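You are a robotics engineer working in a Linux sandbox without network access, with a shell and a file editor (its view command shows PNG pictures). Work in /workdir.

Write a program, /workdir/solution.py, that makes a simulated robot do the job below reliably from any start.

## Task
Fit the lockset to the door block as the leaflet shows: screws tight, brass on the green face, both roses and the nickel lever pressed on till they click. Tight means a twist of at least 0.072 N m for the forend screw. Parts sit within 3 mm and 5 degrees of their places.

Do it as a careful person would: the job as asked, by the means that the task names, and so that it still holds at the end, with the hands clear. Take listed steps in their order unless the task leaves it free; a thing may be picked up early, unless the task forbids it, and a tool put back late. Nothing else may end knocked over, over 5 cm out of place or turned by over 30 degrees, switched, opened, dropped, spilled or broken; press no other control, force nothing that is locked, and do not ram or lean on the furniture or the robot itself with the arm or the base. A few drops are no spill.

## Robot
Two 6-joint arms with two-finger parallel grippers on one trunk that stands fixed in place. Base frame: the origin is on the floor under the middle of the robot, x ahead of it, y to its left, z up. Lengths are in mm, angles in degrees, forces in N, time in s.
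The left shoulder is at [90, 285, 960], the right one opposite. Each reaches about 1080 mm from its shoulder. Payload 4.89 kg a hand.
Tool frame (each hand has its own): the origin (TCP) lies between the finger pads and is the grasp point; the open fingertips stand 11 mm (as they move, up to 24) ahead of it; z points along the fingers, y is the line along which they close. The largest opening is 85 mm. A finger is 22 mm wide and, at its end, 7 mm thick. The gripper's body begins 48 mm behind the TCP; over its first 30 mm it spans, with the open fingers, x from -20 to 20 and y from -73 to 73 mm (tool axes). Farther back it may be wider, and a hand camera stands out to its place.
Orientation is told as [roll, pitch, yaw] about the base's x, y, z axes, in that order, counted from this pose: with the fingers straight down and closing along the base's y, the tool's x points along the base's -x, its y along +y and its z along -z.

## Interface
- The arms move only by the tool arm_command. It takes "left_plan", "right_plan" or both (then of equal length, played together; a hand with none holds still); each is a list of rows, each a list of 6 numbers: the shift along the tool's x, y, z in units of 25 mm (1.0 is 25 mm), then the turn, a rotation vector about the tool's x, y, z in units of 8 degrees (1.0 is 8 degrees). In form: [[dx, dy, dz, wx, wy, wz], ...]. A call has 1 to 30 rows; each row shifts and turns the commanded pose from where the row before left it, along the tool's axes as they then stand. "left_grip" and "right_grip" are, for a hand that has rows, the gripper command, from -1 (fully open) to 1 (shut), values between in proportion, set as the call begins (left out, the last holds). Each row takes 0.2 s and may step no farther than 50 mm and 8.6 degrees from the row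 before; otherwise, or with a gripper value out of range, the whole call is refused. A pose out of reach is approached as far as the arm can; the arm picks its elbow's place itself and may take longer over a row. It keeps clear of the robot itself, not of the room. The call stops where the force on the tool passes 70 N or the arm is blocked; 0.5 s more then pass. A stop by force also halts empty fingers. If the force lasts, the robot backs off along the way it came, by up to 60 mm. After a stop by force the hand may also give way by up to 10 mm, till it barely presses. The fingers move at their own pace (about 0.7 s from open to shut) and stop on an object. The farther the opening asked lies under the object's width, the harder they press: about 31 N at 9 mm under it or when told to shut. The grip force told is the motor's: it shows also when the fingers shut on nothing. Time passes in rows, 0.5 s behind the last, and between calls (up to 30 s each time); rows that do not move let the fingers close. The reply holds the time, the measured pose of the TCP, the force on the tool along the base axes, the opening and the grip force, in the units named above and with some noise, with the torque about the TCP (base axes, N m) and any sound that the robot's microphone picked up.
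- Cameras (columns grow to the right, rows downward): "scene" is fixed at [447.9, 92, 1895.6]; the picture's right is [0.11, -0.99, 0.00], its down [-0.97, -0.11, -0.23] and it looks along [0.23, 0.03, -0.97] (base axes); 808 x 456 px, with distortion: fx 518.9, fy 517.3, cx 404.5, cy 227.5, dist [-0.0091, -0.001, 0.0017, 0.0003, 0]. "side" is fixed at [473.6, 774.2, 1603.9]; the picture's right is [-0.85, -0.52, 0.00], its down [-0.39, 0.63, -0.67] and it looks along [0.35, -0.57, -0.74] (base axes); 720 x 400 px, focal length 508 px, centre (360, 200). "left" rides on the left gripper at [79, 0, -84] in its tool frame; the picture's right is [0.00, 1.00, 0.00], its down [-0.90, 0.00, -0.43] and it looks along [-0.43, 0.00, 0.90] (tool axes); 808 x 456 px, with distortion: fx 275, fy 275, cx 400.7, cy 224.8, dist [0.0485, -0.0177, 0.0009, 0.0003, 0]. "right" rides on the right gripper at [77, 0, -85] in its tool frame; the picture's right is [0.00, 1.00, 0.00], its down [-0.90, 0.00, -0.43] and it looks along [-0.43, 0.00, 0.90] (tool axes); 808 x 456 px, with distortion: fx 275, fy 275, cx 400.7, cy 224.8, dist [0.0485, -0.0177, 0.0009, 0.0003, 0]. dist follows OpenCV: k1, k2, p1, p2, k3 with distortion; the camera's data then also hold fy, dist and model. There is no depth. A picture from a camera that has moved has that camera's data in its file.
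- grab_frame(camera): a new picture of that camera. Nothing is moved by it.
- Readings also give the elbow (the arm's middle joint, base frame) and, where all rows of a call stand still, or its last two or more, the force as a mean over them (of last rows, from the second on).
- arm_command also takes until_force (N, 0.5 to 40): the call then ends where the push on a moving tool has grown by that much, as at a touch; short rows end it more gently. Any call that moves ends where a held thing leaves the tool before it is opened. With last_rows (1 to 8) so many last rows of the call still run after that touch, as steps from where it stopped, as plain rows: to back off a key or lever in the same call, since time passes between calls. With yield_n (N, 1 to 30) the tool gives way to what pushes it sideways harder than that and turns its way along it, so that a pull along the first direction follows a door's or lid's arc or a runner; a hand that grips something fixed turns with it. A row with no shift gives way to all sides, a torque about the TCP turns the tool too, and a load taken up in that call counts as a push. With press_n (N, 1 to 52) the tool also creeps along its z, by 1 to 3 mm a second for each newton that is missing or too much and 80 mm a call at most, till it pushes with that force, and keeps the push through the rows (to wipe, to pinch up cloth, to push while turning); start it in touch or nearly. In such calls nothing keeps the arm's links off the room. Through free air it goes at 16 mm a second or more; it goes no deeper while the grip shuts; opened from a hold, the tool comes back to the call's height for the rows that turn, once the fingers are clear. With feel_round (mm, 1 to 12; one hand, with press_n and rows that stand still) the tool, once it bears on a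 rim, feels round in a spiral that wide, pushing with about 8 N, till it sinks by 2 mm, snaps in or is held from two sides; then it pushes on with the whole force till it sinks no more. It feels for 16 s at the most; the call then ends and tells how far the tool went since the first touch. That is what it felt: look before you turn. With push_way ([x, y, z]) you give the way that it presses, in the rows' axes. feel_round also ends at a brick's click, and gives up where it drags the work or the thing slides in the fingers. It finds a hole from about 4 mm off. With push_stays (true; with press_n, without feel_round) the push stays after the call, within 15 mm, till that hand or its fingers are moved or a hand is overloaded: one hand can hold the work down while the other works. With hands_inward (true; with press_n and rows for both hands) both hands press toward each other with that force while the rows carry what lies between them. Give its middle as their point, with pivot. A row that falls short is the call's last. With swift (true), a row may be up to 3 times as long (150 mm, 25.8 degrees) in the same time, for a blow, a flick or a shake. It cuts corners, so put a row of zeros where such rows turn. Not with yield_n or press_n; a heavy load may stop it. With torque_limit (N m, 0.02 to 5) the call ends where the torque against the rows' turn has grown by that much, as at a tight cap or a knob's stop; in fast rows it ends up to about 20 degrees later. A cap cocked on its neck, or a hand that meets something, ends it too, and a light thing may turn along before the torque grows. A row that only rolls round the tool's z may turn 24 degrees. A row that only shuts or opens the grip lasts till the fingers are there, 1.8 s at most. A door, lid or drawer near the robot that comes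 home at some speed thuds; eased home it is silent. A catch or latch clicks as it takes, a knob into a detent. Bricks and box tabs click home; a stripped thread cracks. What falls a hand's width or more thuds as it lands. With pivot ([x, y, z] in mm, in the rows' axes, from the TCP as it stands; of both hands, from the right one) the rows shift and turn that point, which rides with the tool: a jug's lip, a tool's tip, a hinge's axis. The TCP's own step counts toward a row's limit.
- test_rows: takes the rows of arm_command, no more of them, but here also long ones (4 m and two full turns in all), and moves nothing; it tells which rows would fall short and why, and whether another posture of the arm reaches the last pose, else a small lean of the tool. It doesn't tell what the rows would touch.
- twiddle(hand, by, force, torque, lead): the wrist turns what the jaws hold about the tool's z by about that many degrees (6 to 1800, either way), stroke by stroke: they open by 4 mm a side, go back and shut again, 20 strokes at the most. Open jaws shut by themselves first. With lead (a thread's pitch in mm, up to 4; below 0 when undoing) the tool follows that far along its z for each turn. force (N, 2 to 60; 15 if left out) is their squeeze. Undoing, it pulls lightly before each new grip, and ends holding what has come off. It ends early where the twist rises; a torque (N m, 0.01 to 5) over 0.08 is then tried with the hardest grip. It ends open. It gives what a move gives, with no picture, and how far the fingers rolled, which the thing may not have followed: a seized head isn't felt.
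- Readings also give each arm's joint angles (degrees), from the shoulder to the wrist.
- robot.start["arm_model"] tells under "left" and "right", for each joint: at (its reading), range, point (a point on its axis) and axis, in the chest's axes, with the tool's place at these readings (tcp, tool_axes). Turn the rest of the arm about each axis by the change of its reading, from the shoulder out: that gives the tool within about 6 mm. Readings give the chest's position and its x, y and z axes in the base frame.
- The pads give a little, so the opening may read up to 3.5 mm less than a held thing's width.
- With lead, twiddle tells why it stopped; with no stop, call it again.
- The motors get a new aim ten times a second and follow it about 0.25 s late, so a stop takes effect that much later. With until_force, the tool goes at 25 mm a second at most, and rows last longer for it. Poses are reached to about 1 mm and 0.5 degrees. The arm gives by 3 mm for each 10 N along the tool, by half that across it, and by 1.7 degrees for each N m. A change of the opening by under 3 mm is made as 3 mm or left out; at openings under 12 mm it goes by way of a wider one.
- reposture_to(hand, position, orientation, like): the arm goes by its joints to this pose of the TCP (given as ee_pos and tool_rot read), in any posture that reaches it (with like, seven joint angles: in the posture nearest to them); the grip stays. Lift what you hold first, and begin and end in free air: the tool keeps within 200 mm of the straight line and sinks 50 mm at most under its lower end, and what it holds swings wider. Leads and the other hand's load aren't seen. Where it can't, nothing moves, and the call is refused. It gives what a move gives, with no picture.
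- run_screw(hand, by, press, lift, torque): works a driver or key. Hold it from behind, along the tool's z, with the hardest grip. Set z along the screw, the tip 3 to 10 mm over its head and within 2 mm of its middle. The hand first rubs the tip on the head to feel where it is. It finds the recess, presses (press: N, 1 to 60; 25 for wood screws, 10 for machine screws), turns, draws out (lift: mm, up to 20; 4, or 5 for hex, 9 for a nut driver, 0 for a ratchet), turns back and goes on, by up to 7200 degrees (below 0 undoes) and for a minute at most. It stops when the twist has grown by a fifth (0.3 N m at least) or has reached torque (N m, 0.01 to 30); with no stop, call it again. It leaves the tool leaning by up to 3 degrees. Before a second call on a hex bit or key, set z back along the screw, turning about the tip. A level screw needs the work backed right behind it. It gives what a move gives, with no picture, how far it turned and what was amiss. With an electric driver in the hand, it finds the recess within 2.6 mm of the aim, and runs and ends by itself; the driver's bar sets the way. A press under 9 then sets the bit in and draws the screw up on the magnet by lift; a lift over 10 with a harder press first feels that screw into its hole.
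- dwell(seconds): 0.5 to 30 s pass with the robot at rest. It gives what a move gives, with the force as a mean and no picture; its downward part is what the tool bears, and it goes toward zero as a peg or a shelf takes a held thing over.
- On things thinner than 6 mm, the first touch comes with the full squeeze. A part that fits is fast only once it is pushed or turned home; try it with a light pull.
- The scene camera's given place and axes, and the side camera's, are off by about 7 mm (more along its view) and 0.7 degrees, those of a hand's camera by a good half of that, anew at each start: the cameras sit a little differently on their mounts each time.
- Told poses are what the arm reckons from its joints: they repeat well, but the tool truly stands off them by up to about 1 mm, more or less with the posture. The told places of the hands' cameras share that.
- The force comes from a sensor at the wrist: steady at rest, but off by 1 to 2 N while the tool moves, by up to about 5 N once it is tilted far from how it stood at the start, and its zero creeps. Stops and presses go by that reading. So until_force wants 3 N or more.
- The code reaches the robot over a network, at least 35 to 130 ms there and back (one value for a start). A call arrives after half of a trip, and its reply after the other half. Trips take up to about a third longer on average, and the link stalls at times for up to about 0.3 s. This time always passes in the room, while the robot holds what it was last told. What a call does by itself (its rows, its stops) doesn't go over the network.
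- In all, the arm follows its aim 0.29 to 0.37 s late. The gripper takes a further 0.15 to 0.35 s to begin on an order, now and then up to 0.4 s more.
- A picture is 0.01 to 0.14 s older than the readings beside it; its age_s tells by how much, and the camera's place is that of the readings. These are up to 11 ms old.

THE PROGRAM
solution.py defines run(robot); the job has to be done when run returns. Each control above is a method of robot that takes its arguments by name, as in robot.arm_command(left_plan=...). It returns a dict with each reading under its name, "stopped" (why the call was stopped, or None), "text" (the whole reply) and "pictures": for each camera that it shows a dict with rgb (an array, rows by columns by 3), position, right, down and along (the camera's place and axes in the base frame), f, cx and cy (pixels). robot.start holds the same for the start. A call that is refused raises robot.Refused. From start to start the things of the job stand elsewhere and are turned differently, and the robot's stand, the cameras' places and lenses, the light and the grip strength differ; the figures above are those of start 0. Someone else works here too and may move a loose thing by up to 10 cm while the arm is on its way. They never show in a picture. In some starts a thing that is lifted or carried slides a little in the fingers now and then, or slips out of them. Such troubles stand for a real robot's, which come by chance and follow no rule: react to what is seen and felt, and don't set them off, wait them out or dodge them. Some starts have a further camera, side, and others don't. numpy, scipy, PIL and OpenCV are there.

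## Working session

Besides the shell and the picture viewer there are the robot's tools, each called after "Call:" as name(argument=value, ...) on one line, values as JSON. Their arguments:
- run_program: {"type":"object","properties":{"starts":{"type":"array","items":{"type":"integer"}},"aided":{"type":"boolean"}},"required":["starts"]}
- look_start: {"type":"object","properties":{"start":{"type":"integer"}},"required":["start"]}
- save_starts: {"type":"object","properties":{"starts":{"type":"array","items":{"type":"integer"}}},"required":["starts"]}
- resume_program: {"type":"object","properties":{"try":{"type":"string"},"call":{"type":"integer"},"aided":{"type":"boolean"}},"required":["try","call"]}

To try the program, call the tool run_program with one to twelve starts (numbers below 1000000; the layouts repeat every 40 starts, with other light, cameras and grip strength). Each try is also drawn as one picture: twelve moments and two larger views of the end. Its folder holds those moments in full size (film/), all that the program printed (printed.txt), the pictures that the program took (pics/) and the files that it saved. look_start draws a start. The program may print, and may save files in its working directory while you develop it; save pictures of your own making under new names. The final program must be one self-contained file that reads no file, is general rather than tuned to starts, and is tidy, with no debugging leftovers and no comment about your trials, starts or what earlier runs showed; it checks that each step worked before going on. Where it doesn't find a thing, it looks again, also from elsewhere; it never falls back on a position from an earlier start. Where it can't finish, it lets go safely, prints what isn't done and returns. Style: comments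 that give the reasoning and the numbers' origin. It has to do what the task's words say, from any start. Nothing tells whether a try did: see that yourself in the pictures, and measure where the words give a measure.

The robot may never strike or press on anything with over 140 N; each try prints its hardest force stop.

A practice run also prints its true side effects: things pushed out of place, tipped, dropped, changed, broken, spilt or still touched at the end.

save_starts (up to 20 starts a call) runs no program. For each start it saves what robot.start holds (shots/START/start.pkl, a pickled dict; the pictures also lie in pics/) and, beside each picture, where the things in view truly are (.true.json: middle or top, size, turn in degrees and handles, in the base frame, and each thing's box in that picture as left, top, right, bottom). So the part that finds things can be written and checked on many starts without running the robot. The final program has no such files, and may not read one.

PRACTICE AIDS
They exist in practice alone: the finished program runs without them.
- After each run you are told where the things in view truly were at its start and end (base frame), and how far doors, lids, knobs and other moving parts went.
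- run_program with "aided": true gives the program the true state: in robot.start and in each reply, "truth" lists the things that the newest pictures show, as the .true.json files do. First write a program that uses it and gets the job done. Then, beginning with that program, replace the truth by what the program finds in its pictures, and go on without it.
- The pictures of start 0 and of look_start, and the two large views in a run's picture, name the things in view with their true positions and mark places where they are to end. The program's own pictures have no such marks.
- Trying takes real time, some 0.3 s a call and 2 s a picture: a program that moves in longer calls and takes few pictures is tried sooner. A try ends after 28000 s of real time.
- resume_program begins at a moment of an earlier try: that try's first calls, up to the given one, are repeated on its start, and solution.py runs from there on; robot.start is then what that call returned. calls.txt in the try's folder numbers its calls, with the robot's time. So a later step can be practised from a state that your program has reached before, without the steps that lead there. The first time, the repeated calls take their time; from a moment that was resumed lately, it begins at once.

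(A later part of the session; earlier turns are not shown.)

Call:
run_program(starts=[5,6,9,10,11,13], aided=true)

```text
start 5: the program ran to its end; ended at 2021 s after 916 calls; force stops 0; side effects: none; picture: runs/067_start5/film.png
truly, at the start (base frame, mm): mortise lock middle [826.0, 236.0, 780.0], turned -95.0 degrees; brass lever middle [653.0, 345.0, 729.0], turned -2.0 degrees; thumbturn cylinder middle [563.0, -198.0, 757.0], turned -32.0 degrees; forend screw middle [591.0, 120.0, 723.0], turned 139.0 degrees; forend screw middle [741.0, -100.0, 723.0], turned -100.0 degrees; brass rose middle [729.0, 151.0, 725.0], turned -165.0 degrees; nickel rose middle [873.0, 132.0, 725.0], turned 98.0 degrees; nickel lever middle [634.0, -309.0, 729.0], turned -83.0 degrees; slotted block middle [826.0, 236.0, 742.0], turned -95.0 degrees; drilled block middle [630.0, -150.0, 729.0], turned -90.0 degrees; electric cross screwdriver middle [870.0, -233.0, 879.0], turned -111.0 degrees; cross screwdriver middle [841.0, -312.0, 821.0], turned -111.0 degrees
truly, at the end (base frame, mm): mortise lock middle [720.0, 30.0, 869.0], turned -90.0 degrees; brass lever middle [750.0, 47.0, 797.0], turned -105.0 degrees; thumbturn cylinder middle [693.0, 17.0, 842.0], turned 90.0 degrees; forend screw middle [788.0, 30.0, 892.0], turned 70.0 degrees; nickel rose middle [750.0, 3.0, 843.0], turned 0.0 degrees; nickel lever middle [751.0, -31.0, 797.0], turned -2.0 degrees
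truly, parts that move: way bar (green end pushed in: it drives in; red: o slides from -5 (shut) to 5 (open) mm: 5 at the start, 5 to 5 on the way, 5 at the end; electric cross screwdriver shaft turns from 0 (shut) to 360 (open) degrees: -0 at the start, -0 to -0 on the way, -0 at the end
Trouble: the right hand got no proper hold of the far forend screw.
LEFT [] time 2020.9 calls 915 pics 101 cpu 89
OFF ['nickel leverE[-1.3  1.6  1.7]'] grip 43.7

start 6: the program ran to its end; ended at 1789 s after 858 calls; force stops 0; side effects: none; picture: runs/067_start6/film.png
truly, at the start (base frame, mm): mortise lock middle [868.0, 177.0, 780.0], turned -94.0 degrees; brass lever middle [718.0, 323.0, 729.0], turned 8.0 degrees; thumbturn cylinder middle [617.0, -44.0, 757.0], turned -143.0 degrees; forend screw middle [624.0, -131.0, 723.0], turned 171.0 degrees; forend screw middle [592.0, -189.0, 723.0], turned 162.0 degrees; brass rose middle [697.0, 190.0, 725.0], turned -75.0 degrees; nickel rose middle [793.0, -148.0, 725.0], turned 167.0 degrees; nickel lever middle [795.0, -359.0, 729.0], turned -78.0 degrees
truly, at the end (base frame, mm): mortise lock middle [770.0, 30.0, 869.0], turned -90.0 degrees; brass lever middle [800.0, 47.0, 797.0], turned -103.0 degrees; thumbturn cylinder middle [743.0, 17.0, 842.0], turned -90.0 degrees; forend screw middle [838.0, 30.0, 892.0], turned 77.0 degrees; forend screw middle [702.0, 30.0, 892.0], turned 132.0 degrees; brass rose middle [800.0, 57.0, 843.0], turned 0.0 degrees; nickel rose middle [800.0, 3.0, 843.0], turned -180.0 degrees; nickel lever middle [800.0, -31.0, 797.0], turned -2.0 degrees
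truly, parts that move: way bar (green end pushed in: it drives in; red: o slides from -5 (shut) to 5 (open) mm: 5 at the start, 5 to 5 on the way, 5 at the end; electric cross screwdriver shaft turns from 0 (shut) to 360 (open) degrees: -0 at the start, -0 to -0 on the way, -0 at the end
LEFT [] time 1788.6 calls 857 pics 76 cpu 59
OFF [] grip 42.6

start 9: the program ran to its end; ended at 1800 s after 828 calls; force stops 0; side effects: none; picture: runs/067_start9/film.png
truly, at the start (base frame, mm): mortise lock middle [845.0, 317.0, 780.0], turned -58.0 degrees; brass lever middle [664.0, 328.0, 729.0], turned 10.0 degrees; thumbturn cylinder middle [631.0, -20.0, 757.0], turned 82.0 degrees; forend screw middle [852.0, 229.0, 723.0], turned 16.0 degrees; forend screw middle [889.0, -99.0, 723.0], turned -78.0 degrees; brass rose middle [681.0, 530.0, 725.0], turned -155.0 degrees; nickel rose middle [864.0, -38.0, 725.0], turned -107.0 degrees; nickel lever middle [663.0, -315.0, 729.0], turned -119.0 degrees; drilled block middle [650.0, -107.0, 729.0], turned -95.0 degrees; electric cross screwdriver middle [904.0, -231.0, 879.0], turned -95.0 degrees; cross screwdriver middle [897.0, -314.0, 821.0], turned -95.0 degrees
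truly, at the end (base frame, mm): mortise lock middle [770.0, 80.0, 869.0], turned -90.0 degrees; brass lever middle [800.0, 97.0, 797.0], turned -107.0 degrees; thumbturn cylinder middle [743.0, 67.0, 842.0], turned 90.0 degrees; forend screw middle [838.0, 80.0, 892.0], turned 91.0 degrees; forend screw middle [702.0, 80.0, 892.0], turned 161.0 degrees; brass rose middle [800.0, 107.0, 843.0], turned 0.0 degrees; nickel rose middle [800.0, 53.0, 843.0], turned 180.0 degrees; nickel lever middle [800.0, 19.0, 797.0], turned -2.0 degrees
truly, parts that move: way bar (green end pushed in: it drives in; red: o slides from -5 (shut) to 5 (open) mm: 5 at the start, 5 to 5 on the way, 5 at the end; electric cross screwdriver shaft turns from 0 (shut) to 360 (open) degrees: -0 at the start, -0 to -0 on the way, -0 at the end
LEFT [] time 1800.0 calls 827 pics 74 cpu 51
OFF [] grip 40.8

start 10: the program ran to its end; ended at 1934 s after 846 calls; force stops 0; side effects: none; picture: runs/067_start10/film.png
truly, at the start (base frame, mm): mortise lock middle [802.0, 241.0, 780.0], turned -96.0 degrees; brass lever middle [642.0, 288.0, 729.0], turned 7.0 degrees; thumbturn cylinder middle [573.0, -145.0, 757.0], turned -143.0 degrees; forend screw middle [824.0, -162.0, 723.0], turned -85.0 degrees; forend screw middle [574.0, -315.0, 723.0], turned 173.0 degrees; brass rose middle [822.0, 382.0, 725.0], turned -20.0 degrees; nickel rose middle [781.0, -73.0, 725.0], turned 104.0 degrees; nickel lever middle [777.0, -308.0, 729.0], turned -73.0 degrees
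truly, at the end (base frame, mm): mortise lock middle [720.0, 30.0, 869.0], turned -90.0 degrees; brass lever middle [750.0, 47.0, 797.0], turned -107.0 degrees; thumbturn cylinder middle [693.0, 17.0, 842.0], turned 90.0 degrees; forend screw middle [652.0, 30.0, 892.0], turned -149.0 degrees; forend screw middle [788.0, 30.0, 892.0], turned -130.0 degrees; brass rose middle [750.0, 57.0, 843.0], turned 0.0 degrees; nickel rose middle [750.0, 3.0, 843.0], turned 0.0 degrees; nickel lever middle [751.0, -31.0, 797.0], turned -1.0 degrees
truly, parts that move: way bar (green end pushed in: it drives in; red: o slides from -5 (shut) to 5 (open) mm: 5 at the start, 5 to 5 on the way, 5 at the end; electric cross screwdriver shaft turns from 0 (shut) to 360 (open) degrees: -0 at the start, -0 to -0 on the way, -0 at the end
LEFT [] time 1933.4 calls 845 pics 74 cpu 62
OFF [] grip 34.6

start 11: the program ran to its end; ended at 1782 s after 787 calls; force stops 0; side effects: none; picture: runs/067_start11/film.png
truly, at the start (base frame, mm): mortise lock middle [810.0, 258.0, 780.0], turned -65.0 degrees; brass lever middle [619.0, 319.0, 729.0], turned 4.0 degrees; thumbturn cylinder middle [634.0, -101.0, 757.0], turned -103.0 degrees; forend screw middle [594.0, -47.0, 723.0], turned -86.0 degrees; forend screw middle [573.0, 184.0, 723.0], turned 18.0 degrees; brass rose middle [745.0, 477.0, 725.0], turned -77.0 degrees; nickel rose middle [796.0, -67.0, 725.0], turned -168.0 degrees; nickel lever middle [673.0, -329.0, 729.0], turned -116.0 degrees; electric cross screwdriver middle [816.0, -238.0, 879.0], turned -69.0 degrees; way bar (green end pushed in: it drives in; red: o middle [811.0, -239.0, 828.0], slid to 5.0 (shut -5.0, open 5.0); cross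 screwdriver middle [846.0, -316.0, 821.0], turned -69.0 degrees; electric cross screwdriver shaft middle [816.0, -237.0, 775.0], turned to -0.0 degrees (shut 0.0, open 360.0); drilled block middle [676.0, -94.0, 729.0], turned -66.0 degrees; tool block middle [831.0, -277.0, 755.0], turned -69.0 degrees
truly, at the end (base frame, mm): mortise lock middle [720.0, 80.0, 869.0], turned -90.0 degrees; brass lever middle [750.0, 97.0, 797.0], turned -91.0 degrees; thumbturn cylinder middle [693.0, 67.0, 842.0], turned -90.0 degrees; forend screw middle [652.0, 80.0, 892.0], turned -171.0 degrees; forend screw middle [788.0, 80.0, 892.0], turned -129.0 degrees; brass rose middle [750.0, 107.0, 843.0], turned 0.0 degrees; nickel rose middle [750.0, 53.0, 843.0], turned -180.0 degrees; nickel lever middle [750.0, 19.0, 797.0], turned -9.0 degrees
truly, parts that move: way bar (green end pushed in: it drives in; red: o slides from -5 (shut) to 5 (open) mm: 5 at the start, 5 to 5 on the way, 5 at the end; electric cross screwdriver shaft turns from 0 (shut) to 360 (open) degrees: -0 at the start, -0 to -0 on the way, -0 at the end
LEFT [] time 1782.3 calls 786 pics 72 cpu 52
OFF [] grip 44.5

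start 13: the program ran to its end; ended at 1859 s after 850 calls; force stops 0; side effects: none; picture: runs/067_start13/film.png
truly, at the start (base frame, mm): mortise lock middle [876.0, 181.0, 780.0], turned -91.0 degrees; brass lever middle [710.0, 263.0, 729.0], turned -11.0 degrees; thumbturn cylinder middle [753.0, -255.0, 757.0], turned -122.0 degrees; forend screw middle [695.0, 57.0, 723.0], turned 144.0 degrees; forend screw middle [606.0, 51.0, 723.0], turned 110.0 degrees; brass rose middle [691.0, 119.0, 725.0], turned -142.0 degrees; nickel rose middle [591.0, -102.0, 725.0], turned -60.0 degrees; nickel lever middle [669.0, -405.0, 729.0], turned -121.0 degrees
truly, at the end (base frame, mm): mortise lock middle [770.0, -20.0, 869.0], turned -90.0 degrees; brass lever middle [800.0, -3.0, 797.0], turned -116.0 degrees; thumbturn cylinder middle [744.0, -33.0, 842.0], turned -90.0 degrees; forend screw middle [702.0, -20.0, 892.0], turned -39.0 degrees; brass rose middle [800.0, 7.0, 843.0], turned 180.0 degrees; nickel rose middle [800.0, -47.0, 843.0], turned 180.0 degrees; nickel lever middle [801.0, -81.0, 797.0], turned -2.0 degrees
truly, parts that move: way bar (green end pushed in: it drives in; red: o slides from -5 (shut) to 5 (open) mm: 5 at the start, 5 to 5 on the way, 5 at the end; electric cross screwdriver shaft turns from 0 (shut) to 360 (open) degrees: -0 at the start, -0 to -0 on the way, -0 at the end
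LEFT [] time 1858.8 calls 849 pics 74 cpu 61
OFF [] grip 37.6
```

```bash
cd /workdir; ls; wc -l src/p?_*.py; ls -d runs/* 2>/dev/null | tail -8; cat sc; cat lg
```

```text
be.sh
build_e.sh
dev
lg
log.txt
pics
res.sh
runs
sc
shots
solution.py
src
src_bak4
src_bak5
src_bak6
src_bak7
src_bak8
start0
tmp
   158 src/p0_math.py
   134 src/p1_arm.py
   267 src/p2_parts.py
   476 src/p3_vision.py
   194 src/p4_motion.py
   310 src/p5_plan.py
   336 src/p6_eyes.py
   536 src/p7_job.py
  2411 total
runs/065_start29
runs/066_start23
runs/067_start10
runs/067_start11
runs/067_start13
runs/067_start5
runs/067_start6
runs/067_start9
#!/bin/sh
for r in "$@"; do echo "== $r"; grep -E 'ratchet|feel_head|> tighten|! tighten' runs/$r/log.txt | sed -E 's/ +/ /g; s/^ ?([0-9]+) [0-9]+ /\1 /; s/forend //' | cut -c1-130; done
#!/bin/sh
# lg RUN_startK [from] [to] : log without the routine lines
awk -v a=${2:-0} -v b=${3:-99999} '$1>=a && $1<=b' /workdir/runs/$1/log.txt | grep -v -E ' (cand|settle|reg |grip |> clear_way|> aim|> fasten|> inspect|> press_home)' | sed -E 's/ +/ /g; s/stopped in row [0-9]+ \((left|right) hand\): //; s/forend //; s/\[ /[/g' | cut -c1-${W:-170}
```

```bash
cd /workdir; ./sc 067_start5 067_start6 067_start9 067_start10 067_start11 067_start13; grep -h -o -E 'heard[^,]*' runs/067_start*/log.txt | sort | uniq -c
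```

```text
== 067_start5
170 > tighten far screw
176 feel_head 4.68 top 909.42
334 ratchet 0.5 33 0.09 = False n 33 hops 18 lean 0.0 door 900.71 low 0.18..0.50 fxy 1.1 g 42.8 [145.0]
338 feel_head -0.02 top 904.72
435 ratchet 0.5 16 0.18 = False n 16 hops 25 lean 0.0 door 900.84 low 0.11..0.43 fxy 1.6 g 42.4 [69.0]
448 ratchet 0.5 3 0.09 = True n 1 hops 2 lean 0.0 door 900.79 low 0.62..0.62 fxy 1.7 g 43.1 [69.0]
452 feel_head -0.12 top 904.62
472 > tighten near screw
479 feel_head 5.20 top 909.62
630 ratchet 0.5 37 0.09 = True n 34 hops 8 lean 0.0 door 900.77 low 0.09..0.51 fxy 1.4 g 43.2 [-169.0]
634 feel_head 0.30 top 904.72
725 ratchet 0.5 16 0.18 = False n 16 hops 19 lean 0.0 door 900.88 low 0.04..0.36 fxy 2.0 g 43.1 [175.0]
739 ratchet 0.5 3 0.09 = True n 1 hops 3 lean 0.0 door 900.75 low 0.34..0.34 fxy 0.9 g 43.2 [175.0]
743 feel_head -0.00 top 904.42
== 067_start6
107 > tighten far screw
115 feel_head 4.71 top 908.62
274 ratchet 0.5 34 0.09 = False n 34 hops 15 lean 0.0 door 900.07 low 0.23..0.60 fxy 1.1 g 41.9 [103.0]
278 feel_head 0.21 top 904.12
367 ratchet 0.5 16 0.18 = False n 16 hops 17 lean 0.0 door 900.21 low 0.13..0.40 fxy 3.6 g 42.1 [77.0]
378 ratchet 0.5 3 0.09 = True n 1 hops 0 lean 0.0 door 900.29 low 0.47..0.47 fxy 0.3 g 42.3 [77.0]
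382 feel_head -0.09 top 903.82
413 > tighten near screw
419 feel_head 4.20 top 908.62
572 ratchet 0.5 30 0.09 = False n 30 hops 24 lean 0.0 door 900.07 low 0.12..0.68 fxy 3.8 g 42.0 [49.0]
576 feel_head 0.00 top 904.42
661 ratchet 0.5 16 0.18 = False n 16 hops 13 lean 0.0 door 900.15 low 0.12..0.54 fxy 1.0 g 42.1 [132.0]
675 ratchet 0.5 3 0.09 = True n 1 hops 3 lean 0.0 door 900.26 low 0.26..0.26 fxy 0.1 g 41.8 [132.0]
679 feel_head -0.20 top 904.22
== 067_start9
90 > tighten far screw
96 feel_head 4.30 top 908.62
245 ratchet 0.5 31 0.09 = False n 31 hops 17 lean 0.0 door 900.29 low 0.15..0.69 fxy 3.5 g 39.7 [-67.0]
249 feel_head 0.00 top 904.32
338 ratchet 0.5 16 0.18 = False n 16 hops 15 lean 0.0 door 900.21 low 0.01..0.46 fxy 3.1 g 40.2 [91.0]
352 ratchet 0.5 3 0.09 = True n 1 hops 3 lean 0.0 door 900.09 low 0.38..0.38 fxy 1.7 g 40.0 [91.0]
356 feel_head -0.40 top 903.92
375 > tighten near screw
382 feel_head 4.92 top 908.82
531 ratchet 0.5 35 0.09 = True n 34 hops 6 lean 0.0 door 900.07 low 0.14..0.56 fxy 1.8 g 40.2 [-178.0]
538 feel_head 0.12 top 904.02
625 ratchet 0.5 16 0.18 = False n 16 hops 15 lean 0.0 door 900.14 low 0.10..0.41 fxy 1.7 g 39.7 [161.0]
639 ratchet 0.5 3 0.09 = True n 1 hops 3 lean 0.0 door 900.02 low 0.57..0.57 fxy 1.2 g 40.1 [161.0]
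643 feel_head 0.12 top 904.02
== 067_start10
93 > tighten far screw
100 feel_head 4.84 top 908.62
266 ratchet 0.5 35 0.09 = True n 35 hops 19 lean 0.0 door 899.88 low 0.18..0.50 fxy 1.0 g 33.7 [-123.0]
270 feel_head -0.16 top 903.62
353 ratchet 0.5 16 0.18 = True n 15 hops 16 lean 0.0 door 899.79 low 0.10..0.46 fxy 1.0 g 33.7 [-130.0]
367 ratchet 0.5 3 0.09 = True n 1 hops 3 lean 0.0 door 900.01 low 0.58..0.58 fxy 0.8 g 34.2 [-130.0]
371 feel_head -0.06 top 903.72
394 > tighten near screw
402 feel_head 4.59 top 908.82
551 ratchet 0.5 33 0.09 = False n 33 hops 9 lean 0.0 door 899.91 low 0.21..0.51 fxy 1.3 g 33.9 [-67.0]
555 feel_head -0.31 top 903.92
640 ratchet 0.5 16 0.18 = False n 16 hops 13 lean 0.0 door 900.08 low 0.14..0.38 fxy 1.0 g 33.9 [-148.0]
656 ratchet 0.5 3 0.09 = True n 1 hops 4 lean 0.0 door 899.85 low 0.36..0.36 fxy 0.7 g 34.0 [-149.0]
660 feel_head -0.41 top 903.82
== 067_start11
91 > tighten far screw
98 feel_head 3.72 top 908.22
225 ratchet 0.5 27 0.09 = False n 27 hops 11 lean 0.0 door 899.64 low 0.19..0.50 fxy 1.3 g 44.1 [-6.0]
229 feel_head 0.12 top 904.62
325 ratchet 0.5 16 0.18 = False n 16 hops 24 lean 0.0 door 899.57 low 0.18..0.51 fxy 1.3 g 44.1 [-129.0]
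339 ratchet 0.5 3 0.09 = True n 1 hops 3 lean 0.0 door 899.73 low 0.28..0.28 fxy 0.3 g 44.2 [-129.0]
343 feel_head -1.18 top 903.32
362 > tighten near screw
369 feel_head 4.08 top 908.42
501 ratchet 0.5 29 0.09 = False n 29 hops 7 lean 0.0 door 899.71 low 0.25..0.66 fxy 1.1 g 44.0 [178.0]
506 feel_head -0.22 top 904.12
588 ratchet 0.5 16 0.18 = False n 16 hops 10 lean 0.0 door 899.71 low 0.12..0.46 fxy 1.6 g 43.5 [-171.0]
603 ratchet 0.5 3 0.09 = True n 1 hops 4 lean 0.0 door 899.68 low 0.21..0.21 fxy 0.8 g 44.1 [-171.0]
607 feel_head -0.82 top 903.52
== 067_start13
103 > tighten far screw
110 feel_head 4.37 top 908.62
251 ratchet 0.5 31 0.09 = False n 31 hops 9 lean 0.0 door 899.79 low 0.14..0.48 fxy 1.3 g 36.8 [-29.0]
255 feel_head -0.13 top 904.12
365 ratchet 0.5 16 0.18 = False n 16 hops 38 lean 0.0 door 899.98 low 0.06..0.50 fxy 1.3 g 36.7 [112.0]
380 ratchet 0.5 3 0.09 = True n 1 hops 4 lean 0.0 door 899.81 low 0.55..0.55 fxy 1.1 g 37.1 [111.0]
384 feel_head -0.63 top 903.62
406 > tighten near screw
413 feel_head 4.20 top 908.42
554 ratchet 0.5 30 0.09 = False n 30 hops 12 lean 0.0 door 899.99 low 0.26..0.60 fxy 1.9 g 37.2 [-126.0]
558 feel_head 0.20 top 904.42
649 ratchet 0.5 16 0.18 = False n 16 hops 19 lean 0.0 door 900.19 low 0.05..0.51 fxy 1.9 g 37.0 [-39.0]
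666 ratchet 0.5 3 0.09 = True n 1 hops 5 lean 0.0 door 899.98 low 0.48..0.48 fxy 2.2 g 36.8 [-39.0]
670 feel_head -0.40 top 903.82
     14 heard: snap
      4 heard: snap | stopped in row 4 (right hand): TOUCH
```

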